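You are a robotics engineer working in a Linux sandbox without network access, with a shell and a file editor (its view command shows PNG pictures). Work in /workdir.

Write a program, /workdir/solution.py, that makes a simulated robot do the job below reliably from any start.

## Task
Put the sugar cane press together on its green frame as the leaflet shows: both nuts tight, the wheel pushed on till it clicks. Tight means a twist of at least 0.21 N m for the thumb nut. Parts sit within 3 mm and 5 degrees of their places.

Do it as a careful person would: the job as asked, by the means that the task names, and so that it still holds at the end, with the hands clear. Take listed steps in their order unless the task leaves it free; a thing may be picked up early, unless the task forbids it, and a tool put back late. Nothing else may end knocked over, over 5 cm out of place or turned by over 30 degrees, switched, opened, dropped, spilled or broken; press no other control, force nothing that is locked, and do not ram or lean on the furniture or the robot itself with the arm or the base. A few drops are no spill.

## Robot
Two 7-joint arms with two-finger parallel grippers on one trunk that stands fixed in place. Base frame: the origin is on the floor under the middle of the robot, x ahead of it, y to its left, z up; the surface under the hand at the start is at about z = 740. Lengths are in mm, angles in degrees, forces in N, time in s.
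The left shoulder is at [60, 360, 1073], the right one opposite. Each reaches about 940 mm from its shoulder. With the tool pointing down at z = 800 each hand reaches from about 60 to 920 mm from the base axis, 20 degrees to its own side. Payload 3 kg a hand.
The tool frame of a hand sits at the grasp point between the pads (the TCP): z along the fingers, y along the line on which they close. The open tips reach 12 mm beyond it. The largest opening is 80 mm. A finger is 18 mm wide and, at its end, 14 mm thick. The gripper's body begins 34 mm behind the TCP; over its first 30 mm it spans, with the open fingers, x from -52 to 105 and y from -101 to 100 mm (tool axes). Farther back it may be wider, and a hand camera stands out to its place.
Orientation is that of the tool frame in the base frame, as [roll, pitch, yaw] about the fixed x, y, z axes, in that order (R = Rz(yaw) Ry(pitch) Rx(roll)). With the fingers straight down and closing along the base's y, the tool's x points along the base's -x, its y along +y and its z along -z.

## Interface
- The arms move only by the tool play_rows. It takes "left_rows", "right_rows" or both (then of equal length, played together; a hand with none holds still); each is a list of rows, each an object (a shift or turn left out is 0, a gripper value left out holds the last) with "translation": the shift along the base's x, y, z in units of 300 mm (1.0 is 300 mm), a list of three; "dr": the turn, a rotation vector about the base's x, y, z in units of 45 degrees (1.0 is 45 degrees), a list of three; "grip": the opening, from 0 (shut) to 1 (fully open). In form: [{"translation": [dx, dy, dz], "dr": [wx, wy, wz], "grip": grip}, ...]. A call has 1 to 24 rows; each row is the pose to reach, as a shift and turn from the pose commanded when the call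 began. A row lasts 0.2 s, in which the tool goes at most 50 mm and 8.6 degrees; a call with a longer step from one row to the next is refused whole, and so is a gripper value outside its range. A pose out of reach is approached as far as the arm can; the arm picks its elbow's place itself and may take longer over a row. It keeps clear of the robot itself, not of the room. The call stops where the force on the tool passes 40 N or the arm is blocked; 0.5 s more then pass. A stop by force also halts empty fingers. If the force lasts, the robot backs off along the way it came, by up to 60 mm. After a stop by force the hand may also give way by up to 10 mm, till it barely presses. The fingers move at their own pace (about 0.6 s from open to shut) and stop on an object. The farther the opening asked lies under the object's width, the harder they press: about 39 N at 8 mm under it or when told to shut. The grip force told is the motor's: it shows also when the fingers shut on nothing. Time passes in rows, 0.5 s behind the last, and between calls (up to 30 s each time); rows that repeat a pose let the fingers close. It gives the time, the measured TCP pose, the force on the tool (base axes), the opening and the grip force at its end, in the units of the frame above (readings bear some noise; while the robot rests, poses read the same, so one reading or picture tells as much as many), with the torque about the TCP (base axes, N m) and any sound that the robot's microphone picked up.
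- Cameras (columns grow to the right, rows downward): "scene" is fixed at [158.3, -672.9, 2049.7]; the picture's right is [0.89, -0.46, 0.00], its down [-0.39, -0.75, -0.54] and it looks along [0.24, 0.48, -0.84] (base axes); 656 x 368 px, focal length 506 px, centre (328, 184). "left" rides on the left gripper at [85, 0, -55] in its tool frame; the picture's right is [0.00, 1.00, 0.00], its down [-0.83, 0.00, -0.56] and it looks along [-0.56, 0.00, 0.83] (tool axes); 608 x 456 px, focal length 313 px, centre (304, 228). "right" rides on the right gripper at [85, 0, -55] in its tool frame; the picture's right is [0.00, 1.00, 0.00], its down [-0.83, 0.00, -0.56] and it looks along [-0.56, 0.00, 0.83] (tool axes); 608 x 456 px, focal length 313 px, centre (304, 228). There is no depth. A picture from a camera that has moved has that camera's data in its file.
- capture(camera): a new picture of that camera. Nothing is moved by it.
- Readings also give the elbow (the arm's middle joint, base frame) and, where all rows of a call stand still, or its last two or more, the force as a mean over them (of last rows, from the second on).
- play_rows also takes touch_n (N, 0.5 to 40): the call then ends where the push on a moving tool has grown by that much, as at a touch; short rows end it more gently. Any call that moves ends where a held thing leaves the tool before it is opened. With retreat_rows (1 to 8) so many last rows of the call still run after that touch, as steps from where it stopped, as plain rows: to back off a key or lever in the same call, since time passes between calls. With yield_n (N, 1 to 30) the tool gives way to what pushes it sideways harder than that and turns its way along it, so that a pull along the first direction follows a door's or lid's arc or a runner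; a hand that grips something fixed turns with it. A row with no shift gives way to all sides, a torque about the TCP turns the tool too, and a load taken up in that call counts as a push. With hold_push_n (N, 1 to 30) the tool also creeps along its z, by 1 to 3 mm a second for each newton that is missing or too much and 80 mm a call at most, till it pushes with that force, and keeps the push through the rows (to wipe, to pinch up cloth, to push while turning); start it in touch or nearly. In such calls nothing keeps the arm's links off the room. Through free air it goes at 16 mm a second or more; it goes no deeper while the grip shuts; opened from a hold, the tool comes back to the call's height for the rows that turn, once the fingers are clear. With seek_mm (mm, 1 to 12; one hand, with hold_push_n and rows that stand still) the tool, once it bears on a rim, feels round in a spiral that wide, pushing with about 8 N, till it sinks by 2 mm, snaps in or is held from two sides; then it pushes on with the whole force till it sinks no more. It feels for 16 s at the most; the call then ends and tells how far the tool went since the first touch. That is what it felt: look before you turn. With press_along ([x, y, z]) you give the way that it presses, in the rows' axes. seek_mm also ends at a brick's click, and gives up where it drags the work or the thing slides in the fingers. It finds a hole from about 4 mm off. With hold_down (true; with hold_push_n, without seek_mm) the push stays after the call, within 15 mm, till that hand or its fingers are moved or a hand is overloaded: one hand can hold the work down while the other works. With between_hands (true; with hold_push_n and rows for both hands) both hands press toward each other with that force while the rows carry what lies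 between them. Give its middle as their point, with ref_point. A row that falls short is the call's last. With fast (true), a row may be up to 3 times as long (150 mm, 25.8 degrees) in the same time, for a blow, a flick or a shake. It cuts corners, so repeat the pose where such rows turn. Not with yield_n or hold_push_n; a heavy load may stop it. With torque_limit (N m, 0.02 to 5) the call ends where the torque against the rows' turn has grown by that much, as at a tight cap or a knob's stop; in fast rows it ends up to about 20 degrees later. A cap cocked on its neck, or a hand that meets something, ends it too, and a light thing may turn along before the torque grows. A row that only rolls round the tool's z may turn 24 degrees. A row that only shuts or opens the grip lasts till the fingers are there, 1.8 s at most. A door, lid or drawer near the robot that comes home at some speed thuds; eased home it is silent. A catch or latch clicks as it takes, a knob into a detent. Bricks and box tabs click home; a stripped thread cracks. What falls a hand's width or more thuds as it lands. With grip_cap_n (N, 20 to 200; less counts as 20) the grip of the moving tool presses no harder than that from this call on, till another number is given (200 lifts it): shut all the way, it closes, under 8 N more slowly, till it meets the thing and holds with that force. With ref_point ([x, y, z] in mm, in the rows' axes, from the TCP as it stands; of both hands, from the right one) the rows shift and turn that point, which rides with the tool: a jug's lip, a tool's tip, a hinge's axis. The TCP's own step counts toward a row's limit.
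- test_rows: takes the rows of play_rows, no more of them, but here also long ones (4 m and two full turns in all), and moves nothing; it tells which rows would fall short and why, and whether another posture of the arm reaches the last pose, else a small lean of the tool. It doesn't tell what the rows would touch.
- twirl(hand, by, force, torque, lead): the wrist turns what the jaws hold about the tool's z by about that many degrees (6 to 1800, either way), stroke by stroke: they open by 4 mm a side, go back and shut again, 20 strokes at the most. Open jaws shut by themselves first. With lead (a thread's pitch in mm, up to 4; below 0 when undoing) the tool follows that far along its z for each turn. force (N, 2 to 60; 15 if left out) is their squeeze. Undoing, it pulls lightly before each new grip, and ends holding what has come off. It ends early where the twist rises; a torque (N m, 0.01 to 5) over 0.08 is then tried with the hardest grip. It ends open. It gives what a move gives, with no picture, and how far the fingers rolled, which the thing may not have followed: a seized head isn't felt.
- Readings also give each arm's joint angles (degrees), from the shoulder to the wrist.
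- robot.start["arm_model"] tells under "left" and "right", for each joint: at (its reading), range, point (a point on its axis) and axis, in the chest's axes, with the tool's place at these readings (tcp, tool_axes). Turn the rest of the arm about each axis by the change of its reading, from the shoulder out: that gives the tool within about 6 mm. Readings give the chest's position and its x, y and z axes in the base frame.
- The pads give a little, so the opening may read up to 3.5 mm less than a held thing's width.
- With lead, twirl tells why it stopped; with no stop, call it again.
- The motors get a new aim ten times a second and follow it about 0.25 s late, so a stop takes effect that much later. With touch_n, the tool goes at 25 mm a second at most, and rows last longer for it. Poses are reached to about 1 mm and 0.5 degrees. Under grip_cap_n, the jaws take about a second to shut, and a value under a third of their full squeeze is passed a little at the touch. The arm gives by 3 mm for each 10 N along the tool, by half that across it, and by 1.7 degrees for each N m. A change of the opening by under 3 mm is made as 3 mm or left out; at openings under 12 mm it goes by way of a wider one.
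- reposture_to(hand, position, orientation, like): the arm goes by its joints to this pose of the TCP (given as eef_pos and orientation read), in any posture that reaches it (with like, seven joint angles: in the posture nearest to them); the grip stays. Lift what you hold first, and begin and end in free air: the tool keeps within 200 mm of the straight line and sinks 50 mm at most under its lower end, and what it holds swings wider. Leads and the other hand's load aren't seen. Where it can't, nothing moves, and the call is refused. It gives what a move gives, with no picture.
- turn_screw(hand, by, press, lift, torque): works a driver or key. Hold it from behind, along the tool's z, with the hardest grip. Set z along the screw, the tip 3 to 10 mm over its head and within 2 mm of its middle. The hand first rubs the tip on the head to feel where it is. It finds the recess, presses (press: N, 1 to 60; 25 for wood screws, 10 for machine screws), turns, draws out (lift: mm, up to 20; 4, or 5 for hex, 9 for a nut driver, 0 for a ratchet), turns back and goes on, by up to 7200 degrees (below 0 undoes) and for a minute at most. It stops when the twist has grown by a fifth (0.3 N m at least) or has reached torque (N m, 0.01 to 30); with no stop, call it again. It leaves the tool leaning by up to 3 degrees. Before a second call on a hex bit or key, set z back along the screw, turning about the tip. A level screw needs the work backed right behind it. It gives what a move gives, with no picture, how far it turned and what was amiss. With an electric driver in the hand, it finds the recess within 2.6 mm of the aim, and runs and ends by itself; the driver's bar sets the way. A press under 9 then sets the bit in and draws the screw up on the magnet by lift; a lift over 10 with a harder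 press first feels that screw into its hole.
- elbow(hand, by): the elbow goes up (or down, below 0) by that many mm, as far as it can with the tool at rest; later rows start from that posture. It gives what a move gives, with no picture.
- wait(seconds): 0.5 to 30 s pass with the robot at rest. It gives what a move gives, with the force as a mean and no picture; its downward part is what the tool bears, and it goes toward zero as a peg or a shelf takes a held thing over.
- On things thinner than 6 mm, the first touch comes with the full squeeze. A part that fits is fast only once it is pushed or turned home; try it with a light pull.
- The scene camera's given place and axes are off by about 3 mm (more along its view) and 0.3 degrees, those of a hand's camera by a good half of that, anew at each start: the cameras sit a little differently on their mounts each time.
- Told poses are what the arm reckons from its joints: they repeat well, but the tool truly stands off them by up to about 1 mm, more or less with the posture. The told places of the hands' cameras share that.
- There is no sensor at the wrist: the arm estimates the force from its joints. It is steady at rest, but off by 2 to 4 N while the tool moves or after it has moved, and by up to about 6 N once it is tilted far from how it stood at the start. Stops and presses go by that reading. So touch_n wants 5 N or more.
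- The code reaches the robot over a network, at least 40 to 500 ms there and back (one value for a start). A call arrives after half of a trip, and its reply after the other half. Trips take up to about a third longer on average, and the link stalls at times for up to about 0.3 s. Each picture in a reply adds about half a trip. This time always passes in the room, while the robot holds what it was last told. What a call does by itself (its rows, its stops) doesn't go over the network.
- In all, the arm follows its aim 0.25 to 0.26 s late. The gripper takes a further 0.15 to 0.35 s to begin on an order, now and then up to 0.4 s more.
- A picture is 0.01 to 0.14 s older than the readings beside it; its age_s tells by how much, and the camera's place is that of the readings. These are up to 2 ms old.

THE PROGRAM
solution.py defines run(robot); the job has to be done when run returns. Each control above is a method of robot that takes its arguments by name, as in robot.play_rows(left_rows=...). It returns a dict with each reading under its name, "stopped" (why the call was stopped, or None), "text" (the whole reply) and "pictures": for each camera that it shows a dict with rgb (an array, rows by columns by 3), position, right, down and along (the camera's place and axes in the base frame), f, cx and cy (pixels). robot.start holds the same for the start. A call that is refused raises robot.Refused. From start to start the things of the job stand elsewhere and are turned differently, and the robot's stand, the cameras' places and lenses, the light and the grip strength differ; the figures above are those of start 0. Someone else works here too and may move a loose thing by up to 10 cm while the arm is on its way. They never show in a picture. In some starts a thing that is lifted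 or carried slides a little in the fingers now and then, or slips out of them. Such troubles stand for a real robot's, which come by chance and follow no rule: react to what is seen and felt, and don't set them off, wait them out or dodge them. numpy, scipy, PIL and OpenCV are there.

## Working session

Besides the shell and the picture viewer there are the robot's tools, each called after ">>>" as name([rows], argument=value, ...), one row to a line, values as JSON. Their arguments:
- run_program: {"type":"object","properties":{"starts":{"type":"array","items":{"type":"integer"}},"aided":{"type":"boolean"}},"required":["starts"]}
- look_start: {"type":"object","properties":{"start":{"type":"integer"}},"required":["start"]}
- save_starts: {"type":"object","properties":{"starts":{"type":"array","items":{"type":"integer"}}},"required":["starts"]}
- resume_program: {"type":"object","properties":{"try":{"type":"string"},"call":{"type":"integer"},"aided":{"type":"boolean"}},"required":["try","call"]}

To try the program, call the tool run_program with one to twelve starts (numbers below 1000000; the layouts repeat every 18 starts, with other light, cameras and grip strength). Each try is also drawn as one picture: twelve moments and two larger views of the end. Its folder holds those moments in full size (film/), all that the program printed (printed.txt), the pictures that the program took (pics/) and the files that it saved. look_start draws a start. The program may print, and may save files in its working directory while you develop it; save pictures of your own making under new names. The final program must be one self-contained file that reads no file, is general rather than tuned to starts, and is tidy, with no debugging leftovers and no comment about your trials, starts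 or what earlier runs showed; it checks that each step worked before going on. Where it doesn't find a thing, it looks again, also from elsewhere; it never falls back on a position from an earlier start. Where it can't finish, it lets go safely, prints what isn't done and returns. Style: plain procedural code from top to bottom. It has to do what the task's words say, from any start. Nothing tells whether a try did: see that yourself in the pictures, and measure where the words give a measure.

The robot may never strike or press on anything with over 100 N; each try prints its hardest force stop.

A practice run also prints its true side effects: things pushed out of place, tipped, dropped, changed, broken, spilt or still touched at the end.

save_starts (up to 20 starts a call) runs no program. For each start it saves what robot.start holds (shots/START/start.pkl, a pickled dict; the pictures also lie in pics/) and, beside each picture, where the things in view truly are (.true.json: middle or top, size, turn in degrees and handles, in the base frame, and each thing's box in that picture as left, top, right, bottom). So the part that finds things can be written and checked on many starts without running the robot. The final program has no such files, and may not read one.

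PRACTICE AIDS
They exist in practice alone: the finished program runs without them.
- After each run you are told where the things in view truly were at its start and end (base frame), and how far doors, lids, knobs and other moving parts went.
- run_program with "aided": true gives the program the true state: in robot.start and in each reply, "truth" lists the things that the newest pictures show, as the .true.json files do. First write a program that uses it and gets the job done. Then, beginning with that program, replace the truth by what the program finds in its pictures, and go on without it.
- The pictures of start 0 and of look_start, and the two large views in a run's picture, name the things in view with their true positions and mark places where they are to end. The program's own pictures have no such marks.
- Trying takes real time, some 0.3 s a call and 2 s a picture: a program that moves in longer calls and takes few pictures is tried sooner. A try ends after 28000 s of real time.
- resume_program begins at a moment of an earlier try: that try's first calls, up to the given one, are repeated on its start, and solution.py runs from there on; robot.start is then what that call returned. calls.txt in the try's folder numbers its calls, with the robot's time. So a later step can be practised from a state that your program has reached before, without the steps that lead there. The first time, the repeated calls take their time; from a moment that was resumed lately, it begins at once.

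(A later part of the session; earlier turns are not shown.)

```bash
cd /workdir && cat src/40_arm.py src/42_hand.py src/45_grips.py
```

```text
# ---------------------------------------------------------------- the arms' kinematics

def read_arm(start, hand):
    """The arm's joints in the base frame, at the readings of the start."""
    model, chest = start["arm_model"][hand], shift(*start["chest position"])
    chest[:3, :3] = np.transpose(start["chest axes"])
    tool = shift(*model["tcp"])
    tool[:3, :3] = Rotation.from_matrix(np.transpose(model["tool_axes"])).as_matrix()
    low, high = np.transpose(model["range"])
    return dict(hand=hand, side=1 if hand == "left" else -1, at=np.array(model["at"]), low=low, high=high, points=apply(chest, model["point"]),
                axes=unit(np.array(model["axis"]) @ chest[:3, :3].T), tool=chest @ tool)


def arm_chain(arm, postures):
    """For each posture (a row of seven angles): the joints' points, the joints' axes and the tool's pose."""
    moved = np.tile(np.eye(4), (len(postures), 1, 1))
    points, axes = np.empty((2, len(postures), 7, 3))
    for j, (point, axis) in enumerate(zip(arm["points"], arm["axes"])):
        points[:, j], axes[:, j] = moved[:, :3, :3] @ point + moved[:, :3, 3], moved[:, :3, :3] @ axis
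        angle, spin = np.radians(postures[:, j] - arm["at"][j])[:, None, None], np.zeros((4, 4))
        spin[:3, :3] = np.cross(np.eye(3), axis)
        spin[:3, 3] = np.cross(point, axis)
        moved = moved @ (np.eye(4) + np.sin(angle) * spin + (1 - np.cos(angle)) * spin @ spin)
    return points, axes, moved @ arm["tool"]


def strain(arm, postures):
    """How awkward the postures are (near the joints' ends, elbow swung out), and its slope per degree."""
    half = (arm["high"] - arm["low"]) / 2
    out, swing = (postures - arm["low"]) / half - 1, np.array([0.3, 0, 1, 0, 0.15, 0, 0]) / 90 ** 2
    return (2 * out ** 8 + swing * postures ** 2).sum(1), 16 * out ** 7 / half + 2 * swing * postures


def solve_arm(arm, targets, postures, rounds=30, relax=300.0):
    """From these postures on, finds postures that reach the targets. Gives them, and which of them do reach."""
    for k in range(rounds + 1):
        points, axes, tools = arm_chain(arm, postures)
        twist = Rotation.from_matrix(targets[:, :3, :3] @ tools[:, :3, :3].transpose(0, 2, 1)).as_rotvec()
        miss = np.c_[targets[:, :3, 3] - tools[:, :3, 3], 200 * twist]
        if k == rounds:
            return postures, np.linalg.norm(miss, axis=1) < 1.5
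        rates = np.radians(np.concatenate([np.cross(axes, tools[:, None, :3, 3] - points), 200 * axes], axis=2))
        ease = (-relax * (k < rounds - 4) * strain(arm, postures)[1]).clip(-8, 8)
        rest = miss - np.einsum("nji,nj->ni", rates, ease)
        step = ease + (rates @ np.linalg.solve(rates.transpose(0, 2, 1) @ rates + 0.02 * np.eye(6), rest[..., None]))[..., 0]
        step /= np.maximum(1, np.abs(step).max(1, keepdims=True) / 25)
        postures = (postures + step).clip(arm["low"] + 3, arm["high"] - 3)


# ---------------------------------------------------------------- the hand, its camera and the room they need

HANDS = ("left", "right")
DOWN = np.diag([-1.0, 1, -1, 1])
MOUNT = shift(85.2, 0, -54.5) @ turn(-26.81, -26.81, 87.08)


def block(xs, ys, zs):
    """A box as its pose and half sizes."""
    return shift(*np.mean([xs, ys, zs], axis=1)), np.abs(np.diff([xs, ys, zs]).ravel()) / 2


def finger_blocks(opening):
    layers = [((-9.2, 9.2), 0, 14.4, (-4, 12.3)), ((-10, 10), 1, 21, (-12, -4)), ((-10.5, 10.5), 1, 28, (-34, -12))]
    return [block(xs, (s * (opening / 2 + inner), s * (opening / 2 + outer)), zs) for xs, inner, outer, zs in layers for s in BOTH]


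def hand_blocks(opening):
    """The hand as boxes in the tool's axes: fingers, body, plug, wrist, its bulge and cable, the camera's stalk, the camera."""
    return finger_blocks(opening) + [
        block((-22, 22), (-103, 103), (-105, -34)), block((-52.5, -20), (-17, 17), (-79, -42)),
        block((-44, 44), (-44, 44), (-190, -100)), block((-32, 32), (-95, 95), (-148, -105)),
        (shift(55, 0, -81) @ turn(y=-20), np.array([34, 6, 6])), (shift(93, 0, -66) @ turn(y=-34), np.array([15, 17, 15]))]


def part_blocks(model, pose):
    """Boxes that enclose a part with this pose."""
    bounds = [(points.min(0), points.max(0)) for points in (model["pieces"] if len(model["pieces"]) < 9 else [model["corners"]])]
    return [(pose @ shift(*(low + high) / 2), (high - low) / 2) for low, high in bounds]


def block_corners(blocks):
    return [apply(pose, box(BOTH, BOTH, BOTH) * half) for pose, half in blocks]


def block_gaps(blocks, poses, points, most):
    """For each pose of the blocks, the gap between them and the nearest of the points (up to a most)."""
    backs, halves = np.array([inverse(pose) for pose, _ in blocks]), np.array([half for _, half in blocks])
    corners, gaps = np.vstack(block_corners(blocks)), []
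    low, high = corners.min(0) - most, corners.max(0) + most
    for pose in poses:
        x, y, z = near = inverse(pose)[:3, :3] @ points.T + inverse(pose)[:3, 3:]
        near = near[:, (z < high[2]) & (z > low[2]) & (x > low[0]) & (x < high[0]) & (y > low[1]) & (y < high[1])]
        beyond = np.abs(backs[:, :3, :3] @ near + backs[:, :3, 3:]) - halves[..., None]
        gaps.append(beyond.max(1).min(initial=most))
    return np.array(gaps)


def arm_balls(arm, postures):
    """Balls that enclose the arm down to the wrist, for each posture: their centres and radii."""
    points, axes, tools = arm_chain(arm, postures)
    shoulder, bend, elbow, wrist = (points[:, j] for j in (1, 2, 3, 5))
    back, side = arm["side"] * axes[:, 4], -arm["side"] * axes[:, 5]
    balls = [((shoulder + bend) / 2, 72), (bend, 80), (elbow + 45 * axes[:, 3], 70), (elbow - 45 * axes[:, 3], 70)]
    balls += [(wrist + along * back + across * side, radius)
              for along, across, radius in ((280, 0, 68), (205, 15, 62), (140, 55, 55), (75, 78, 52), (0, 75, 56), (0, 30, 56), (0, -8, 57))]
    balls += [(tools[:, :3, 3] - behind * tools[:, :3, 2], 54) for behind in (195, 245)]
    return np.stack([centre for centre, _ in balls], axis=1), np.array([radius for _, radius in balls])


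def pads_shape():
    """The edges of the finger pads that the hand's own camera sees when the fingers are wide open."""
    lines = [((7.94, 41, 10.59), (7.94, 49, 10.82)), ((7.94, 50.11, 9.75), (7.94, 50.2, -3.25)), ((5.94, 49.15, -4.45), (-8.06, 49.15, -4.45)),
             ((-10.06, 42, -4.18), (-10.06, 48.5, -4.39)), ((-10.06, 40.8, -3.25), (-10.06, 40.8, 1.75))]
    rows = [np.r_[point, unit(ends[1] - ends[0]), 1, 0, 0, 0, 0, -1]
            for s in BOTH for ends in np.array(lines) * (1, s, 1) for point in np.linspace(*ends, 12)]
    return dict(edges=np.array(rows), middle=np.zeros(3), radius=0.0)


def make_view(picture, opening, mount_error):
    """A hand camera's picture, made ready for fitting. The tool's pose comes with it."""
    told = shift(*picture["position"])
    told[:3, :3] = Rotation.from_matrix(np.c_[picture["right"], picture["down"], picture["along"]]).as_matrix()
    tool = told @ inverse(MOUNT)
    view = dict(tool=tool, pose=tool @ mount_error @ MOUNT, f=picture["f"], centre=np.array([picture["cx"], picture["cy"]]) - 0.5,
                rgb=picture["rgb"], tone=cv2.GaussianBlur((255 * (picture["rgb"] / 255) ** 0.7).astype(np.float32), (0, 0), 0.6))
    view["blind"] = silhouette(view, block_corners(finger_blocks(opening)), tool, 2)
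    return view


def find_mount_error(pictures):
    """How far the camera sits off its place on the hand, told from where it sees the open fingers."""
    views = [make_view(picture, 80, np.eye(4)) for picture in pictures]
    views = [dict(view, pose=MOUNT, blind=0 * view["blind"]) for view in views]
    tries = [fit(pads_shape(), shift(*off), views, np.array([5, 5, 5, 0, 0, 0]), (6, 4, 2, 1.5))
             for off in box((-2.5, 0, 2.5), (-2, 0, 2), (-2, 0, 2))]
    pads, share = max(tries, key=lambda entry: entry[1])
    return inverse(pads) if share > 0.5 else np.eye(4)


# ---------------------------------------------------------------- how the parts are held, and where they go

X, Y, Z = np.eye(3)


def grips(points, closing, toward, width, lean=0, cost=0.0, short=0.0, seats=True):
    """Tool poses in a part's axes. The fingers close along one axis and point along another, or lean up to so far about
    the first; the TCP stays short of the point by so much. seats: whether the part can be fitted with such a grip."""
    found = []
    for point, side, angle in itertools.product(points, BOTH, range(-lean, lean + 1, 15)):
        pose = shift(*point)
        pose[:3, :3] = np.c_[np.cross(side * closing, toward), side * closing, toward]
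        found.append(dict(pose=pose @ turn(y=angle) @ shift(z=-short), width=width, cost=cost + (angle / 30) ** 2, seats=seats))
    return found


def handling(name, ways, stops, lets, spare=(), skews=(), slacks=(14, 9, 5)):
    """ways: the grips; each gets the openings that clear the part, with the gap left. stops: the way that it comes
    to its seat; at the first and the last the camera lines it up. lets: where it may be let go of, from its seat, each with a cost.
    spare: more grips, for a part that has fallen. skews: turns that the closing jaws can give it, each with a cost."""
    path, skin = [shift(z=-back) for back in (0, 6, 15, 30)], KINDS[name]["model"]["skin"]
    for number, way in enumerate([*ways, *spare]):
        gaps = [(opening, block_gaps(hand_blocks(opening), way["pose"] @ path, skin, 8).min())
                for opening in np.unique(np.minimum(way["width"] + np.array(slacks), 80))[::-1]]
        way.update(number=number, openings=[(opening, gap) for opening, gap in gaps if gap > 1])
    KINDS[name].update(grips=[way for way in ways if way["openings"]], stops=stops, lets=lets, skews=skews,
                       spare=[dict(way, cost=way["cost"] + 3, seats=False) for way in spare if way["openings"]])


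def heights(*values):
    return [value * Z for value in values]


def drops(*values):
    return [(shift(z=value), value / 10) for value in values]


def describe_handling():
    handling("pan", grips([(-73.3, 0, 21)], X, -Z, 3, 30) + grips([(45, 47.3, 21), (-45, 47.3, 21)], Y, -Z, 3, 30, 1.5),
             [52 * Z - 100 * X, *heights(52, 16)], drops(0), grips([(0, 47.3, 21)], Y, -Z, 3, 45) + grips([(-73.3, 25, 21), (-73.3, -25, 21)], X, -Z, 3, 45))
    handling("strainer", grips([(0, 0, 30)], X, -Z, 7.8, 30), [48 * Z - 100 * X, 35 * Z],
             [(shift(x=tilt / 4 - 58) @ turn(y=-tilt) @ shift(x=58), tilt / 10) for tilt in (9, 12, 15, 18)],
             grips([(0, 0, 29)], Y, -Z, 31.4, 60, short=3) + grips([(-45, 38.5, -3), (0, 38.5, -3), (45, 38.5, -3)], Y, Z, 2, 15),
             [(shift(z=30) @ turn(y=skew) @ shift(z=-30), 3) for skew in (12, -12)], (34, 14))
    for name, stops in (("plain roller", heights(125, 14)), ("drive roller", heights(75, 14))):
        handling(name, grips([(0, 12, 3)], X, -Z, 48.6, 30) + grips([(0, 0, 3), (0, 22, 3)], X, -Z, 48.6, 30, 0.5), stops, drops(0),
                 grips([(0, -20, 3), (0, 0, 3), (0, 22, 3)], X, -Z, 48.6, 60))
    skews = [(turn(z=skew), 2 + abs(skew) / 10) for skew in (10, -10, 20, -20)]
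    lying = grips([(0, 0, 10)], Y, X, 21, 30, short=4) + grips([(0, 0, 10)], X, Y, 36, 30, short=4)
    handling("bronze bearing", grips(box((5, -5), (0,), (38, 41)), Y, -Z, 21, 45, short=4)
             + grips([(0, 0, 36)], X, -Z, 36, 45, 1, 4, False), heights(113, 83), drops(0, 4, 8), [dict(way) for way in lying], skews)
    handling("nylon bearing", grips([(0, 0, 23)], Y, -Z, 21, 45, short=4) + grips([(7, 0, 23), (-7, 0, 23)], Y, -Z, 21, 45, 1, 4)
             + grips([(0, 0, 20)], X, -Z, 36, 45, 1, 4, False), heights(65, 34), drops(0, 4, 8, 12),
             lying + grips([(0, 0, 9)], Y, Z, 21, 45, short=4) + grips([(0, 0, 9)], X, Z, 36, 45, short=4), skews)
    funnel = [way for a in range(0, 180, 45) for way in grips([(-15, 0, 0)], turn(x=a)[:3, 1], X, 38, 30, 3, 4)]
    handling("guard", grips([(0, 0, 44)], X, -Z, 5, 30) + grips([(0, 25, 44), (0, -25, 44)], X, -Z, 5, 30, 0.7) + funnel
             + grips([(1, 0, 31.3)], Z, -X, 37.4, 45, 0.5, 4) + grips([(1, 38.8, 0)], Y, -X, 52.4, 45, 0.5, 4),
             [72 * Z - 15 * X, 64 * Z - X], drops(0, 5, 10), grips([(0, 59, 0), (0, 59, 30), (0, 59, -30)], X, -Y, 5, 30))
    handling("top plate", grips([(0, 0, 20)], X, -Z, 14, 30, short=4), heights(38, 29), drops(0),
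             grips([(0, 0, 20)], Y, -Z, 56, 45, short=4) + grips([(0, 0, 0), (0, 50, 0)], X, Z, 76, 15) + grips([(0, 70, 4)], Z, -Y, 8, 30)
             + grips([(30, 0, 4), (30, 50, 4), (30, -50, 4)], Z, -X, 8, 30))
    handling("nut", grips([(0, 0, 15.5)], Y, -Z, 29.2) + grips([(0, 0, 11)], Y, -Z, 29.2, 45, 1, 6.5, False), heights(22, 13), drops(8),
             grips([(0, 0, 8)], Y, Z, 29.2, 45, short=6.5) + grips([(0, 0, 10.5)], Y, X, 29.2, 15, short=2))
    spokes = [way for a in range(0, 360, 60) for toward in (Z, -Z) for way in grips([turn(z=a)[:3, 0] * 42 + 5.8 * Z], turn(z=a)[:3, 1], toward, 7.6, 15, short=5)]
    handling("wheel", [way for a in range(0, 180, 30) for way in grips([(0, 0, 22)], turn(z=a)[:3, 1], -Z, 30.2, 15, short=4)
                       if way["pose"][0, 0] < 0.1], heights(70, 27), [(turn(z=a - 90), abs(a) / 200) for a in range(-150, 181, 30)], spokes)


describe_handling()

# The leaflet's steps, in its order: the part and its seat in the frame's axes.
STEPS = [("pan", shift(-36, 0, 10.7)), ("strainer", shift(-36, 0, 15)), ("plain roller", shift(z=84)),
         ("bronze bearing", shift(0, 63, 85.8)), ("bronze bearing", shift(0, -63, 85.8)), ("drive roller", shift(z=135.5)),
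         ("nylon bearing", shift(0, 63, 134.3)), ("nylon bearing", shift(0, -63, 134.3)), ("guard", shift(-43.1, 0, 110.7)),
         ("top plate", shift(z=164)), ("nut", shift(-26, 63, 172)), ("nut", shift(26, -63, 172)),
         ("wheel", shift(0.3, -84.3, 135.8) @ turn(x=90))]
PARTS = [name for name, _ in STEPS]
```

```bash
cd /workdir && cat src/50_room.py src/55_plan.py
```

```text
# ---------------------------------------------------------------- keeping clear of things

def hand_skin(opening):
    return np.vstack([hull_skin(corners, 7) for corners in block_corners(hand_blocks(opening))])


def room_of(cell, things, arms=()):
    """What has to be kept clear of: points on these things, on these arms and on both arms' pedestals."""
    ball = hull_skin(box(BOTH, BOTH, BOTH), 0.4)
    points = [apply(pose, model["skin"]) for model, pose in models_of(things)]
    points += [lathe([(95, -h) for h in range(130, 340, 30)], at=arm["points"][1]) for arm in cell["arms"].values()]
    for arm in arms:
        centres, radii = arm_balls(arm, arm["posture"][None])
        points += [centre + radius * unit(ball) for centre, radius in zip(centres[0], radii)]
        points.append(apply(arm["now"], hand_skin(arm["opening"])))
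    points = np.vstack(points)
    return dict(points=points, tree=cKDTree(points), table=cell["table"])


def wall_gaps(room, points):
    """How far points are from the table's top, the wall behind it and the railing at its right end."""
    table = room["table"]
    return np.min([points[..., 2] - table["z"], table["high"][0] - points[..., 0], points[..., 1] - table["low"][1]], axis=0)


def hand_gaps(room, blocks, tools, most):
    corners = np.vstack(block_corners(blocks))
    to_walls = [wall_gaps(room, apply(tool, corners)).min() for tool in tools]
    return np.minimum(to_walls, block_gaps(blocks, tools, room["points"], most))


def arm_gaps(room, arm, postures):
    centres, radii = arm_balls(arm, postures)
    return (np.minimum(room["tree"].query(centres, distance_upper_bound=150)[0], wall_gaps(room, centres)) - radii).min(1)


def other_arm(cell, arm):
    return cell["arms"][HANDS[arm["hand"] == HANDS[0]]]


def at_home(arm):
    return dict(arm, posture=arm["home"], now=arm_chain(arm, arm["home"][None])[2][0], opening=80)


def postures_for(room, arm, tools):
    """For each tool pose, the easiest posture that keeps the arm clear, and its cost (infinite where there is none)."""
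    seeds = [(0, 0, 0, 110, bend, 70, roll) for bend in (0, 70, -70) for roll in (-130, -45, 40)]
    seeds = np.array(seeds if (tools[:, 2, 2] > -0.8).any() else seeds[:3], float)
    postures, reached = solve_arm(arm, np.repeat(tools, len(seeds), 0), np.tile(seeds, (len(tools), 1)))
    costs = posture_costs(room, arm, postures, reached).reshape(len(tools), -1)
    return postures.reshape(len(tools), -1, 7)[np.arange(len(tools)), costs.argmin(1)], costs.min(1)


def posture_costs(room, arm, postures, reached):
    gaps = arm_gaps(room, arm, postures)
    return np.where(reached & (gaps > 3), strain(arm, postures)[0] + 15 / gaps.clip(3, 60), np.inf)


def route(cell, arm, goal):
    """Postures by which the arm gets to this one without coming near anything; none if there is no such way."""
    room = room_of(cell, [thing for thing in cell["things"] if thing is not arm["load"]], [other_arm(cell, arm)])
    blocks = hand_blocks(arm["opening"])
    if arm["load"]:
        blocks += part_blocks(KINDS[arm["load"]["kind"]]["model"], arm["hold"])
        postures = low_route(cell, arm, goal, room, blocks)
        if postures:
            return postures

    def leg_cost(begin, end):
        postures = np.linspace(begin, end, 3 + int(np.abs(end - begin).max() / 4))
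        gaps = np.minimum(hand_gaps(room, blocks, arm_chain(arm, postures)[2], 35), arm_gaps(room, arm, postures))
        wanted = np.minimum(np.minimum(gaps[0] + 6 * np.arange(len(gaps)), gaps[-1] + 6 * np.arange(len(gaps))[::-1]), 35)
        if gaps.min() < min(8, gaps[0] - 1, gaps[-1] - 1):
            return np.inf
        return 1 + len(gaps) / 10 + (wanted - gaps).clip(0).max() / 3

    def raised(posture):
        tools = np.array([shift(z=rise) @ arm_chain(arm, posture[None])[2][0] for rise in (80, 180, 300)])
        postures, reached = solve_arm(arm, tools, np.tile(posture, (len(tools), 1)), relax=100)
        return list(postures[reached])

    begin = arm["posture"]
    best = leg_cost(begin, goal), [goal]
    if best[0] > 2.5 + np.abs(goal - begin).max() / 40:
        firsts = [(0, [])] + [(leg_cost(begin, posture), [posture]) for posture in raised(begin)]
        lasts = [(0, [goal])] + [(leg_cost(posture, goal), [posture, goal]) for posture in raised(goal)]
        for middle in ([], [arm["home"]]):
            for (before, first), (after, last) in itertools.product(firsts, lasts):
                if before + after + 1 < best[0]:
                    marks = ([begin] + first)[-1:] + middle + last[:1]
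                    cost = before + after + sum(leg_cost(*leg) for leg in zip(marks, marks[1:]))
                    best = min(best, (cost, first + middle + last), key=lambda entry: entry[0])
            if best[0] < np.inf:
                break
    return best[1] if best[0] < np.inf else []


def whole_turn(arm, goal):
    """The turn vector that takes the tool to its pose in this posture, the way round that the joints go."""
    tools = arm_chain(arm, np.linspace(arm["posture"], goal, 12))[2]
    spin = turn_vector(tools[-1] @ inverse(arm["now"]))
    same_way = spin @ sum(turn_vector(after @ inverse(before)) for before, after in zip(tools, tools[1:])) >= 0
    return spin if same_way or np.linalg.norm(spin) < 60 else spin - 360 * unit(spin)


def marks_between(one, other, spacing):
    return np.linspace(one, other, 2 + int(np.linalg.norm(other - one) / spacing))


def tools_at(carry, marks):
    """The tool's poses at marks of a carry. A mark is the place of the load's middle and the degrees turned so far."""
    return np.array([shift(*mark[:3]) @ turn(*mark[3] * carry["axis"]) @ carry["tool"] for mark in marks])


def lowest_at(carry, angle):
    """How far the load reaches below its middle when it has turned so far."""
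    return -(carry["corners"] @ turn(*angle * carry["axis"])[2, :3]).min()


def fall_risk(carry, one, other):
    """A measure of the harm that a fall could do on this leg: it grows with the height, and over things or the table's edge."""
    marks, table = marks_between(one, other, 25), carry["table"]
    heights = marks[:, 2] - table["z"] - np.linspace(lowest_at(carry, one[3]), lowest_at(carry, other[3]), len(marks))
    below = marks[:, None, :3] + carry["shadow"]
    crowded = ((ground(table, below) > table["z"] + 5) | (below[..., 0] < table["low"][0] + 20)).mean(1)
    return np.linalg.norm(other - one) * np.mean((1 + (heights / 50) ** 2) * (1 + 4 * crowded))


def low_route(cell, arm, goal, room, blocks):
    """Postures that carry the load low and over the bare table, and raise it only where it has to go up; none if it can't be done."""
    model, held = KINDS[arm["load"]["kind"]]["model"], arm["now"] @ arm["hold"]
    spin, middle = whole_turn(arm, goal), apply(held, model["middle"])
    begin, end = np.r_[middle, 0], np.r_[apply(arm_chain(arm, goal[None])[2][0] @ arm["hold"], model["middle"]), np.linalg.norm(spin)]
    carry = dict(axis=unit(spin), tool=shift(*-middle) @ arm["now"], corners=apply(held, model["corners"]) - middle,
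                 shadow=lathe([(0.4 * model["radius"], 0), (model["radius"] + 20, 0)], sides=8),
                 table=with_relief(cell["table"], [thing for thing in cell["things"] if thing is not arm["load"]]))
    steps, paths, risks, clear = (0, 60, -60, 110, -110, 160, -160, 220, -220, 290, -290), [], {}, {}
    for via, height, angle in itertools.product([begin[:3], *end[:3] + box(steps, steps, (0,))], (25, 45, 65, 85, 120, 160, 205), (0, end[3])):
        first, second = (cell["table"]["z"] + height + lowest_at(carry, turned) for turned in (0, angle))
        path = [(*begin,), (*begin[:2], first, 0), (*via[:2], second, angle), (*via[:2], *end[2:]), (*end,)]
        paths.append(list(zip(path, path[1:])))
    for leg in {leg for path in paths for leg in path}:
        risks[leg] = fall_risk(carry, *np.array(leg))
    at_ends = (hand_gaps(room, blocks, tools_at(carry, [begin, end]), 13) - 1).clip(None, 12)
    for path in sorted(paths, key=lambda path: sum(risks[leg] for leg in path)):
        for k in (3, 0, 2, 1):
            if path[k] not in clear and all(clear.get(leg, True) for leg in path):
                marks = marks_between(*np.array(path[k]), 14)
                needs = np.minimum(*(gap + (np.linalg.norm(marks - mark, axis=1) - 60).clip(0) / 8 for gap, mark in zip(at_ends, (begin, end))))
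                clear[path[k]] = all(hand_gaps(room, blocks, tools_at(carry, [mark]), 13)[0] >= min(need, 12) for mark, need in zip(marks, needs))
        postures = all(clear.get(leg) for leg in path) and postures_along(room, arm, goal, carry, np.array(path))
        if postures:
            return postures
    return []


def postures_along(room, arm, goal, carry, legs):
    """Postures at short steps along the legs of a carry, if the arm can go through them smoothly and keep clear."""
    marks = np.vstack([legs[0, 0], *(marks_between(one * (1, 1, 1, 2), other * (1, 1, 1, 2), 90)[1:] / (1, 1, 1, 2)
                                     for one, other in legs if np.linalg.norm(other - one) > 6)])
    tools = tools_at(carry, marks)
    gone = np.cumsum(np.r_[0, np.linalg.norm(np.diff(marks, axis=0) * (1, 1, 1, 6), axis=1)])
    seeds = arm["posture"] + gone[:, None] / max(gone[-1], 1) * (goal - arm["posture"])
    postures, reached = solve_arm(arm, tools, seeds, 15, 0)
    postures[0], postures[-1] = arm["posture"], goal
    halfway = arm_chain(arm, (postures[1:] + postures[:-1]) / 2)[2]
    strays = [apart(tool, due)[0] for tool, due in zip(halfway, tools_at(carry, (marks[1:] + marks[:-1]) / 2))]
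    smooth = reached[1:-1].all() and max(strays, default=0) < 7 and arm_gaps(room, arm, postures)[1:-1].min(initial=99) > 10
    return list(postures[1:]) or [goal] if smooth else []


# ---------------------------------------------------------------- choosing hands, grips and postures

BACK_OFFS = (110, 50)
LIFT = 35 * Z
AWKWARD = 7.5


def stations(cell, thing, places, lift, ways):
    """The ways in which a hand can hold the thing at one of these places (pose, cost), by one of these grips.
    Open, it comes or leaves along its fingers; shut, it comes or leaves by the lift, a shift in the base frame."""
    what, others = KINDS[thing["kind"]], [other for other in cell["things"] if other is not thing]
    room, offers, around = room_of(cell, others), [], []
    for place, _ in places:
        near = room["tree"].query_ball_point(place[:3, 3], what["model"]["radius"] + 220)
        around.append(dict(room, points=room["points"][near]))
    for grip in {grip["number"]: grip for grip in ways}.values():
        shut, opened = hand_blocks(grip["width"]), [hand_blocks(opening) for opening, _ in grip["openings"]]
        for ((place, cost), near), same in itertools.product(zip(places, around), what["alike"]):
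            tool = place @ same @ grip["pose"]
            if tool[2, 2] > 0.1 or hand_gaps(near, opened[-1], [tool], 1)[0] < 0.5:
                continue
            gap = hand_gaps(near, shut, [shift(*lift * part) @ tool for part in (0.1, 0.25, 0.5, 1)], 10).min()
            path, best = [tool @ shift(z=-back) for back in (0, 20, 50)], (np.inf, 0)
            for blocks, (opening, own_gap) in zip(opened, grip["openings"]):
                if gap > 0.5 and 3 / own_gap + 4 / gap < best[0]:
                    least = min(gap, hand_gaps(near, blocks, path, 10).min())
                    best = min(best, (3 / own_gap + 4 / least if least > 0.5 else np.inf, opening))
            if best[0] < np.inf:
                roomy = hand_gaps(near, opened[0], [tool @ shift(z=-back) for back in (70, 90, 110)], 5).min() > 3
                offers += [dict(thing=thing, grip=grip, place=place, same=same, tool=tool, opening=best[1], back=back,
                                cost=cost + grip["cost"] / 2 + best[0] + 50 / back) for back in BACK_OFFS[not roomy:]]
    offers = sorted(offers, key=lambda offer: offer["cost"])[:500]
    return [station for arm in cell["arms"].values()
            for station in reachable(room_of(cell, others, [at_home(other_arm(cell, arm))]), arm, offers, lift)]


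def reachable(room, arm, offers, lift):
    """Those of the offers that this arm can reach, with its postures when backed off and when lifted."""
    if not offers:
        return []
    tools = np.array([offer["tool"] for offer in offers])
    postures, costs = postures_for(room, arm, tools)
    costs += (-arm["side"] * tools[:, 1, 3]).clip(0) / 250
    backs = np.array([shift(z=-offer["back"]) for offer in offers])
    ends = [solve_arm(arm, moved, postures, 12, 100) for moved in (tools @ backs, shift(*lift) @ tools)]
    costs += sum(posture_costs(room, arm, *end) for end in ends) / 4
    costs += [2 * arm["failures"].count((offer["thing"]["kind"], offer["grip"]["number"])) for offer in offers]
    return [dict(offer, arm=arm, cost=offer["cost"] + cost, backed=backed, lifted=lifted)
            for offer, cost, backed, lifted in zip(offers, costs, ends[0][0], ends[1][0]) if cost < np.inf]


def pick_stations(cell, thing):
    """The ways to pick the thing up. If it is hemmed in, it may be taken askew: it turns with the closing jaws."""
    what = KINDS[thing["kind"]]
    found = stations(cell, thing, [(thing["pose"], 0)], LIFT, what["grips"] + what["spare"] * thing["fallen"])
    if what["skews"] and min([station["cost"] for station in found], default=np.inf) > AWKWARD:
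        found += stations(cell, thing, [(thing["pose"] @ skew, cost) for skew, cost in what["skews"]], LIFT, what["grips"])
    return found


def seat_stations(cell, thing, seat, ways=None):
    what, seat = KINDS[thing["kind"]], cell["frame"]["pose"] @ seat
    return stations(cell, thing, [(seat @ let, cost) for let, cost in what["lets"]], seat[:3, :3] @ what["stops"][0],
                    [grip for grip in ways or what["grips"] if grip["seats"]])


def cheapest(found):
    """The cheapest station for each hand and grip, the best first."""
    best = {}
    for station in sorted(found, key=lambda station: station["cost"]):
        best.setdefault((station["arm"]["hand"], station["grip"]["number"]), station)
    return best


def best_plan(plans):
    return min(filter(None, plans), key=lambda plan: plan["cost"], default=None)


def direct_plan(picks, puts):
    """The best pick and put by the same hand and grip, if there is one."""
    puts = cheapest(puts)
    return best_plan(dict(pick=pick, put=puts[key], cost=pick["cost"] + puts[key]["cost"])
                     for key, pick in cheapest(picks).items() if key in puts)


def handover_plan(cell, picks, puts):
    """The best pick by one hand and put by the other, with the way in which they meet, if there is one."""
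    pairs = [(pick, put) for pick in cheapest(picks).values() for put in cheapest(puts).values() if pick["arm"] is not put["arm"]]
    plans = []
    for pick, put in sorted(pairs, key=lambda pair: pair[0]["cost"] + pair[1]["cost"])[:150]:
        giver = np.vstack([hand_skin(opening) for opening in (pick["grip"]["width"], pick["opening"])])
        for same in KINDS[pick["thing"]["kind"]]["alike"]:
            between = inverse(pick["grip"]["pose"]) @ inverse(pick["same"]) @ same @ put["grip"]["pose"]
            path = [between @ shift(z=-back) for back in (0, 25, 60)] + [shift(z=back) @ between for back in (25, 60)]
            gap = block_gaps(hand_blocks(put["grip"]["openings"][0][0]), path, giver, 15).min()
            meeting = gap > 3 and meeting_for(cell, pick, put["arm"], between)
            if meeting:
                plans.append(dict(pick=pick, put=put, meeting=meeting, cost=pick["cost"] + put["cost"] + meeting["cost"] + 12 / gap + 4))
        if len(plans) >= 4:
            break
    return best_plan(plans)


def meeting_for(cell, pick, taker, between):
    """Where two hands can meet, as low as may be, if the taker's tool stands like this to the giver's."""
    thing, giver = pick["thing"], pick["arm"]
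    left, right = (Z, between[:3, 2])[::giver["side"]]
    across = unit(right - left + 1e-3 * X)
    up = unit(np.cross(np.cross(across, -left - right + 1e-3 * (X + Y)), across))
    level = np.eye(4)
    level[:3, :3] = np.cross(across, up), across, up
    spots = apply(cell["frame"]["pose"], box((-160, -20, 120), (-320, -210, 0, 210, 320), (130, 200, 270, 340)))
    gives = np.array([shift(*spot) @ turn(*angles) @ level for spot in spots for angles in box((0, 30, -30), (0, -35), (0,))])
    room = room_of(cell, [other for other in cell["things"] if other is not thing])
    blocks = [(tool @ shift(z=-back) @ pose, half) for tool in (np.eye(4), between) for back in (0, 90) for pose, half in hand_blocks(50)[4:]]
    gives = gives[hand_gaps(room, blocks + part_blocks(KINDS[thing["kind"]]["model"], inverse(pick["grip"]["pose"])), gives, 30) > 25]
    (give, give_costs), (take, take_costs) = postures_for(room, giver, gives), postures_for(room, taker, gives @ between)
    (ones, radii), (others, _) = arm_balls(giver, give), arm_balls(taker, take)
    gaps = (np.linalg.norm(ones[:, :, None] - others[:, None], axis=3) - radii - radii[:, None]).min((1, 2))
    backed, reached = solve_arm(taker, gives @ between @ shift(z=-BACK_OFFS[0]), take, 12, 100)
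    detours = np.linalg.norm(gives[:, :2, 3] - thing["pose"][:2, 3], axis=1) / 250 + (gives[:, 2, 3] - cell["table"]["z"]) / 50
    costs = give_costs + take_costs + posture_costs(room, taker, backed, reached) / 4 + 60 / gaps.clip(25) + detours
    k = np.where(gaps > 25, costs, np.inf).argmin()
    return dict(cost=costs[k], give=give[k], backed=backed[k], between=between) if gaps[k] > 25 and costs[k] < np.inf else None


def free_places(cell, thing, rest):
    """Places on the table, away from the press, where the thing could be put down lying like this: (pose, cost)."""
    what, frame = KINDS[thing["kind"]], cell["frame"]["pose"]
    if "roller" in thing["kind"]:
        return []
    flat = cKDTree(room_of(cell, [other for other in cell["things"] if other is not thing])["points"][:, :2])
    local = box(np.arange(-220, 260, 15), np.arange(-480, 530, 15), (0,))
    spots, span = apply(frame, local), np.linalg.norm(apply(rest, what["model"]["corners"])[:, :2], axis=1).max()
    free = np.minimum(flat.query(spots[:, :2])[0], spots[:, 0] - cell["table"]["low"][0] - 15) - span
    costs = 40 / free.clip(8, 70) + np.linalg.norm(spots - thing["pose"][:3, 3], axis=1) / 400
    costs[(free < 8) | ((np.abs(local[:, 1] - 10) < 190) & (local[:, 0] > -140))] = np.inf
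    places = []
    while len(places) < 24 and costs.min() < np.inf:
        spot = spots[costs.argmin()]
        places += [(shift(*spot) @ turn(z=yaw) @ rest, costs.min()) for yaw in range(0, 360 // min(len(what["alike"]), 2), 45)]
        costs[np.linalg.norm(spots - spot, axis=1) < 130] = np.inf
    return places


def lies_for(thing):
    """The ways in which the thing may be put down: as it usually lies; a small fallen one also on its side or its head."""
    what = KINDS[thing["kind"]]
    return what["falls"] if thing["fallen"] and what["model"]["radius"] < 40 else what["rests"][:1]


def park_plan(cell, thing, lies=4):
    """The best way to put the thing down elsewhere, so that it can be taken from there when its turn comes.
    So many of the ways in which it can lie are tried."""
    picks = list(cheapest(pick_stations(cell, thing)).values())[:40 if thing["fallen"] else 8]
    later, seat = at_its_turn(cell, thing)
    puts = cheapest(seat_stations(later, thing, seat))
    ways, later_ways = [pick["grip"] for pick in picks], [put["grip"] for put in list(puts.values())[:4]]
    for rest in lies_for(thing)[:lies] if picks else []:
        places = free_places(cell, thing, rest)
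        onward = [s for s in stations(later, thing, places, LIFT, later_ways) if (s["arm"]["hand"], s["grip"]["number"]) in puts]
        onward = onward or [dict(s, cost=s["cost"] + 6) for s in stations(later, thing, places, LIFT, ways)]
        places = [(place, cost + min(s["cost"] for s in onward if s["place"] is place))
                  for place, cost in places if any(s["place"] is place for s in onward)]
        plan = direct_plan(picks, stations(cell, thing, places, LIFT, ways))
        if plan:
            return dict(plan, aside=True)
    return None


def at_its_turn(cell, thing):
    """The cell as it will be when this part's turn comes, and the part's seat."""
    earlier = STEPS[:PARTS.index(thing["kind"])]
    things = [other for other in cell["things"] if other is thing or other["kind"] not in dict(earlier)]
    things += [dict(kind=name, pose=cell["frame"]["pose"] @ seat) for name, seat in earlier]
    return dict(cell, things=things), dict(STEPS)[thing["kind"]]


def seat_plan(cell, things, seat):
    """The best way to get one of these like things into the seat."""
    picks, puts = [pick for thing in things for pick in pick_stations(cell, thing)], seat_stations(cell, things[0], seat)
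    return direct_plan(picks, puts) or handover_plan(cell, picks, puts)


def lies_badly(cell, thing):
    """Whether a part lies in the way of the work, or will be hard to get at when its turn comes."""
    x, y, _ = apply(inverse(cell["frame"]["pose"]) @ thing["pose"], KINDS[thing["kind"]]["model"]["skin"]).T
    if ((np.abs(x + 33) < 80) & (np.abs(y) < 70)).any():
        return True
    later, seat = at_its_turn(cell, thing)
    plan = seat_plan(later, [thing], seat)
    return not plan or plan["pick"]["cost"] > AWKWARD or ("meeting" in plan and thing["kind"] != "guard")


def held_plan(cell, arm, seat=None):
    """The best way to seat the part as the hand now holds it or, without a seat, to put it down."""
    thing, ways = arm["load"], [dict(arm["grip"], pose=inverse(arm["hold"]))]
    if seat is None:
        places = [place for rest in lies_for(thing) for place in free_places(cell, thing, rest)]
        puts = stations(cell, thing, places + [(thing["came_from"], 10 * thing["fallen"])], LIFT, ways)
    else:
        puts = seat_stations(cell, thing, seat, ways)
    return best_plan(put for put in puts if put["arm"] is arm)
```

```bash
cd /workdir && cat src/60_moves.py src/65_look.py
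```

```text
# ---------------------------------------------------------------- moving the robot

class Setback(Exception):
    """A step went wrong: the robot has to look again and make a new plan."""


def told_pose(reply, hand):
    pose = shift(*reply[hand + "_eef_pos"])
    pose[:3, :3] = Rotation.from_euler("xyz", reply[hand + "_orientation"], degrees=True).as_matrix()
    return pose


def command(cell, arm, control, **arguments):
    """Calls one of the robot's controls and notes the arm's readings. Losing a load is a setback."""
    try:
        reply = getattr(cell["robot"], control)(**arguments)
    except cell["robot"].Refused as refusal:
        raise Setback(f"the robot refused a move: {refusal}")
    LOGCALL(cell, arm, control, arguments, reply)  #dbg
    hand = arm["hand"]
    cell["clicks"] += any(sound in reply["text"] for sound in ("snap", "click"))
    arm.update(posture=np.array(reply[hand + "_joint angles"]), opening=reply[hand + "_gripper_width"], now=told_pose(reply, hand))
    for holder in cell["arms"].values():
        if holder["load"] and reply[holder["hand"] + "_gripper_width"] < max(1, holder["width"] - 5):
            lose_load(cell, holder)
    if arm["load"] and "left the" in (reply["stopped"] or ""):
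        lose_load(cell, arm)
    return reply


def lose_load(cell, arm):
    thing, arm["load"] = arm["load"], None
    LOGLOST(cell, arm, thing)  #dbg
    thing["pose"] = arm["now"] @ arm["hold"]
    cell["fallen"].add(thing["kind"])
    lose(cell, thing, "is out of the fingers")


def lose(cell, thing, how):
    """Notes that a part has to be looked for, which is a setback."""
    forget(cell, thing)
    cell["lost"] = thing
    raise Setback(f"the {thing['kind']} {how}")


def forget(cell, thing):
    cell["things"] = [other for other in cell["things"] if other is not thing]


def slide(cell, arm, goal, step=20.0, **options):
    """Moves the tool straight to the goal, by about so many mm a row, easing in and out. Gives why it stopped short, if it did."""
    way, spin = goal[:3, 3] - arm["now"][:3, 3], turn_vector(goal @ inverse(arm["now"]))
    count = min(24, int(max(np.linalg.norm(way) / step, np.linalg.norm(spin) / 4)) + 1)
    rows = [dict(translation=list(way * part / 300), dr=list(spin * part / 45))
            for part in np.sin(np.linspace(0, np.pi / 2, count + 1)[1:]) ** 2]
    stopped = command(cell, arm, "play_rows", **{arm["hand"] + "_rows": rows}, **options)["stopped"]
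    if not stopped and "yield_n" not in options:
        arm["now"] = goal
    return stopped


def creep(cell, arm, goal, step=5.0, touch=7.0):
    """Slides to the goal through what should be free air. At a touch it goes back, which is a setback."""
    begin = arm["now"]
    if slide(cell, arm, goal, step, touch_n=touch) and apart(arm["now"], goal)[0] > 1.5:
        slide(cell, arm, begin)
        raise Setback("the hand touched something on its way")


def set_jaws(cell, arm, opening):
    command(cell, arm, "play_rows", **{arm["hand"] + "_rows": [dict(grip=float(np.clip(opening / 80, 0, 1)))]})


def swing(cell, arm, posture, halvings=2):
    """Takes the arm to the posture by its joints."""
    tool = arm_chain(arm, posture[None])[2][0]
    angles = Rotation.from_matrix(tool[:3, :3]).as_euler("xyz", degrees=True)
    load = arm["load"]
    try:
        reply = command(cell, arm, "reposture_to", hand=arm["hand"], position=list(tool[:3, 3]), orientation=list(angles), like=list(posture))
    except Setback:
        if not halvings or arm["load"] is not load:
            raise
        for part in ((arm["posture"] + posture) / 2, posture):
            swing(cell, arm, part, halvings - 1)
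        return
    if reply["stopped"]:
        raise Setback(f"the arm was stopped: {reply['stopped']}")


def travel(cell, arm, goal):
    """Takes the arm to the posture by a way that is clear; if there is none from here, from higher up."""
    if np.abs(goal - arm["posture"]).max() > 2:
        postures = route(cell, arm, goal)
        if not postures and arm["now"][2, 3] < cell["table"]["z"] + 300:
            creep(cell, arm, shift(z=100) @ arm["now"])
            postures = route(cell, arm, goal)
        if not postures:
            raise Setback("there is no clear way for the arm")
        for posture in postures:
            swing(cell, arm, posture)


def make_way_for(cell, arm):
    idle = other_arm(cell, arm)
    travel(cell, idle, idle["home"])


# ---------------------------------------------------------------- looking at the table

# Things that are told from one another by one search, in the order in which they are looked for.
LOOK_ALIKES = [["leaflet"], ["wheel", "guard"], ["top plate"], ["pan", "strainer"], ["plain roller", "drive roller"],
               ["rest", "stand"], ["bronze bearing", "nut"], ["nylon bearing"]]


def look(cell, arm):
    view = make_view(cell["robot"].capture(camera=arm["hand"])["pictures"][arm["hand"]], arm["opening"], arm["mount_error"])
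    arm["now"] = view["tool"]
    LOGLOOK(cell, arm, view)  #dbg
    return view


def look_down(cell, arm, x, y, distance, lean=0.0, yaw=0.0):
    """A view of this spot of the table, from so far off, leaning toward the robot; none if the arm can't get there."""
    spot = np.array([x, y, cell["table"]["z"]])
    cameras = [turn(z=yaw + other) @ turn(y=34.2 - lean - more) @ DOWN @ MOUNT for more in (0, 15, 30) for other in (0, 40, -40)]
    tools = np.array([shift(*spot - camera[:3, 3]) @ camera @ shift(z=-distance) @ inverse(MOUNT) for camera in cameras])
    room = room_of(cell, cell["things"], [at_home(other_arm(cell, arm))])
    postures, costs = postures_for(room, arm, tools)
    costs += np.where(hand_gaps(room, hand_blocks(80), tools, 30) < 25, np.inf, np.arange(len(tools)) / 2)
    if costs.min() == np.inf:
        return []
    make_way_for(cell, arm)
    travel(cell, arm, postures[costs.argmin()])
    if arm["opening"] < 75:
        set_jaws(cell, arm, 80)
    return [look(cell, arm)]


def fit_best(model, pose, guesses, views, freedom, reaches, others=(), pivot=None):
    """The best fit from these guesses of how far the pose is off; the first of them is favoured a little."""
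    fits = [fit(model, pose, views, freedom, reaches, others, pivot, guess) for guess in guesses]
    return fits[np.argmax([share + 0.03 * (k == 0) for k, (_, share) in enumerate(fits)])]


def neighbours(cell, thing):
    return models_of(other for other in cell["things"] if other is not thing)


def find_again(cell, thing, views):
    """Sets a lying thing's pose by these views. Tells whether it is still there."""
    what = KINDS[thing["kind"]]
    guesses = [shift(*off) for off in (0 * X, 4 * X, -4 * X, 4 * Y, -4 * Y)]
    freedom = np.maximum(lying_freedom(max(what["play"], 3 * thing["fallen"]), 5), (0, 0, 1.5, 0, 0, 0))
    pose, share = fit_best(what["model"], thing["pose"], guesses, views, freedom, (8, 5, 3, 2, 1.5), neighbours(cell, thing))
    LOGFIT(cell, "again", thing, pose, share, views[-1])  #dbg
    if share > 0.3:
        thing["pose"] = pose
    return share > 0.3


def missing(cell, names):
    """The names, each as often as a thing of that kind is not known."""
    return [name for name in sorted(set(names))
            for _ in range(max(PARTS.count(name), 1) - sum(thing["kind"] == name for thing in cell["things"]))]


def take_stock(cell, views):
    """Forgets the loose things that the views show to be gone, and looks in the views for all that isn't known."""
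    for thing in loose_things(cell, ["rest", "stand", *PARTS]):
        model, others = KINDS[thing["kind"]]["model"], neighbours(cell, thing)
        clear = [view for view in views if sight(model, thing["pose"], view, others) > 0.6]
        if clear and not find_again(cell, thing, clear):
            forget(cell, thing)
    for name in missing(cell, cell["fallen"]):
        LOGRUMMAGE(cell, name, views)  #dbg
        cell["things"] += rummage(name, views, cell["things"], cell["table"], cell["lost"]["pose"][:3, 3])
        LOGFOUND(cell, name, views)  #dbg
    for group in LOOK_ALIKES:
        names = missing(cell, set(group) - cell["fallen"])
        if names:
            found = search(names, views, cell["things"], cell["table"])  #dbg
            for thing in found: LOGFIT(cell, "found", thing, thing["pose"], thing["merit"], None)  #dbg
            cell["things"] += found; continue  #dbg
            cell["things"] += search(names, views, cell["things"], cell["table"])


def loose_things(cell, names):
    held = [id(arm["load"]) for arm in cell["arms"].values()]
    return [thing for thing in cell["things"] if thing["kind"] in names and not thing["seated"] and id(thing) not in held]


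def arms_in_turn(cell):
    """The arm that is out, then the other."""
    return sorted(cell["arms"].values(), key=lambda arm: -np.abs(arm["posture"] - arm["home"]).max())


def views_of_table(cell, x, y, distance):
    """Views of the table's far and near part on either side, centred so far from the frame."""
    frame = cell["frame"]["pose"]
    return [view for arm in arms_in_turn(cell) for ahead, lean in ((x + 230, 20), (x, 0))
            for view in look_down(cell, arm, frame[0, 3] + ahead, frame[1, 3] + arm["side"] * y, distance, lean)]


def views_about(cell, spot, distance):
    """Views of a spot from above, from the front and from either side."""
    return [view for arm, first in zip(arms_in_turn(cell), (0, 35)) for lean, yaw in ((first, 0), (30, -50 * arm["side"]))
            for view in look_down(cell, arm, spot[0], spot[1], distance, lean, yaw)]


def set_frame(cell, pose):
    cell["frame"]["pose"] = pose
    cell["table"] = dict(z=pose[2, 3], low=pose[:2, 3] + (-265, -603), high=pose[:2, 3] + (445, 605))


def survey(cell):
    """Finds the frame, and then the things on the table about it."""
    for x, y in ((560, 0), (480, -120), (620, 100)):
        views = look_down(cell, cell["arms"]["right"], x, y, 540, 10)
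        found = search(["frame"], views, [], dict(cell["table"], low=(200, -350), high=(900, 350)))
        if found:
            break
    else:
        raise Setback("the green frame is not to be seen")
    cell["frame"] = dict(found[0], seated=True)
    cell.update(things=[cell["frame"]], lost=dict(cell["frame"], kind=None))
    set_frame(cell, found[0]["pose"])
    views += views_of_table(cell, -40, 245, 430)
    set_frame(cell, fit(KINDS["frame"]["model"], found[0]["pose"], views, np.array([8, 8, 8, 0.1, 0.1, 3]))[0])
    take_stock(cell, views)


def look_for(cell, name, attempt):
    """Looks for a part: about the spot where the last was lost, then over the table, from other places at each attempt."""
    views = views_about(cell, cell["lost"]["pose"][:3, 3], (370, 430, 330)[attempt % 3])
    take_stock(cell, views)
    if missing(cell, [name]):
        x, y, distance = ((-40, 245, 430), (-110, 120, 340), (-80, 380, 360), (20, 60, 380))[attempt % 4]
        take_stock(cell, views + views_of_table(cell, x, y, distance))
    cell["fallen"].update(missing(cell, [name]))
    cell["lost"] = dict(cell["lost"], kind=None)
```

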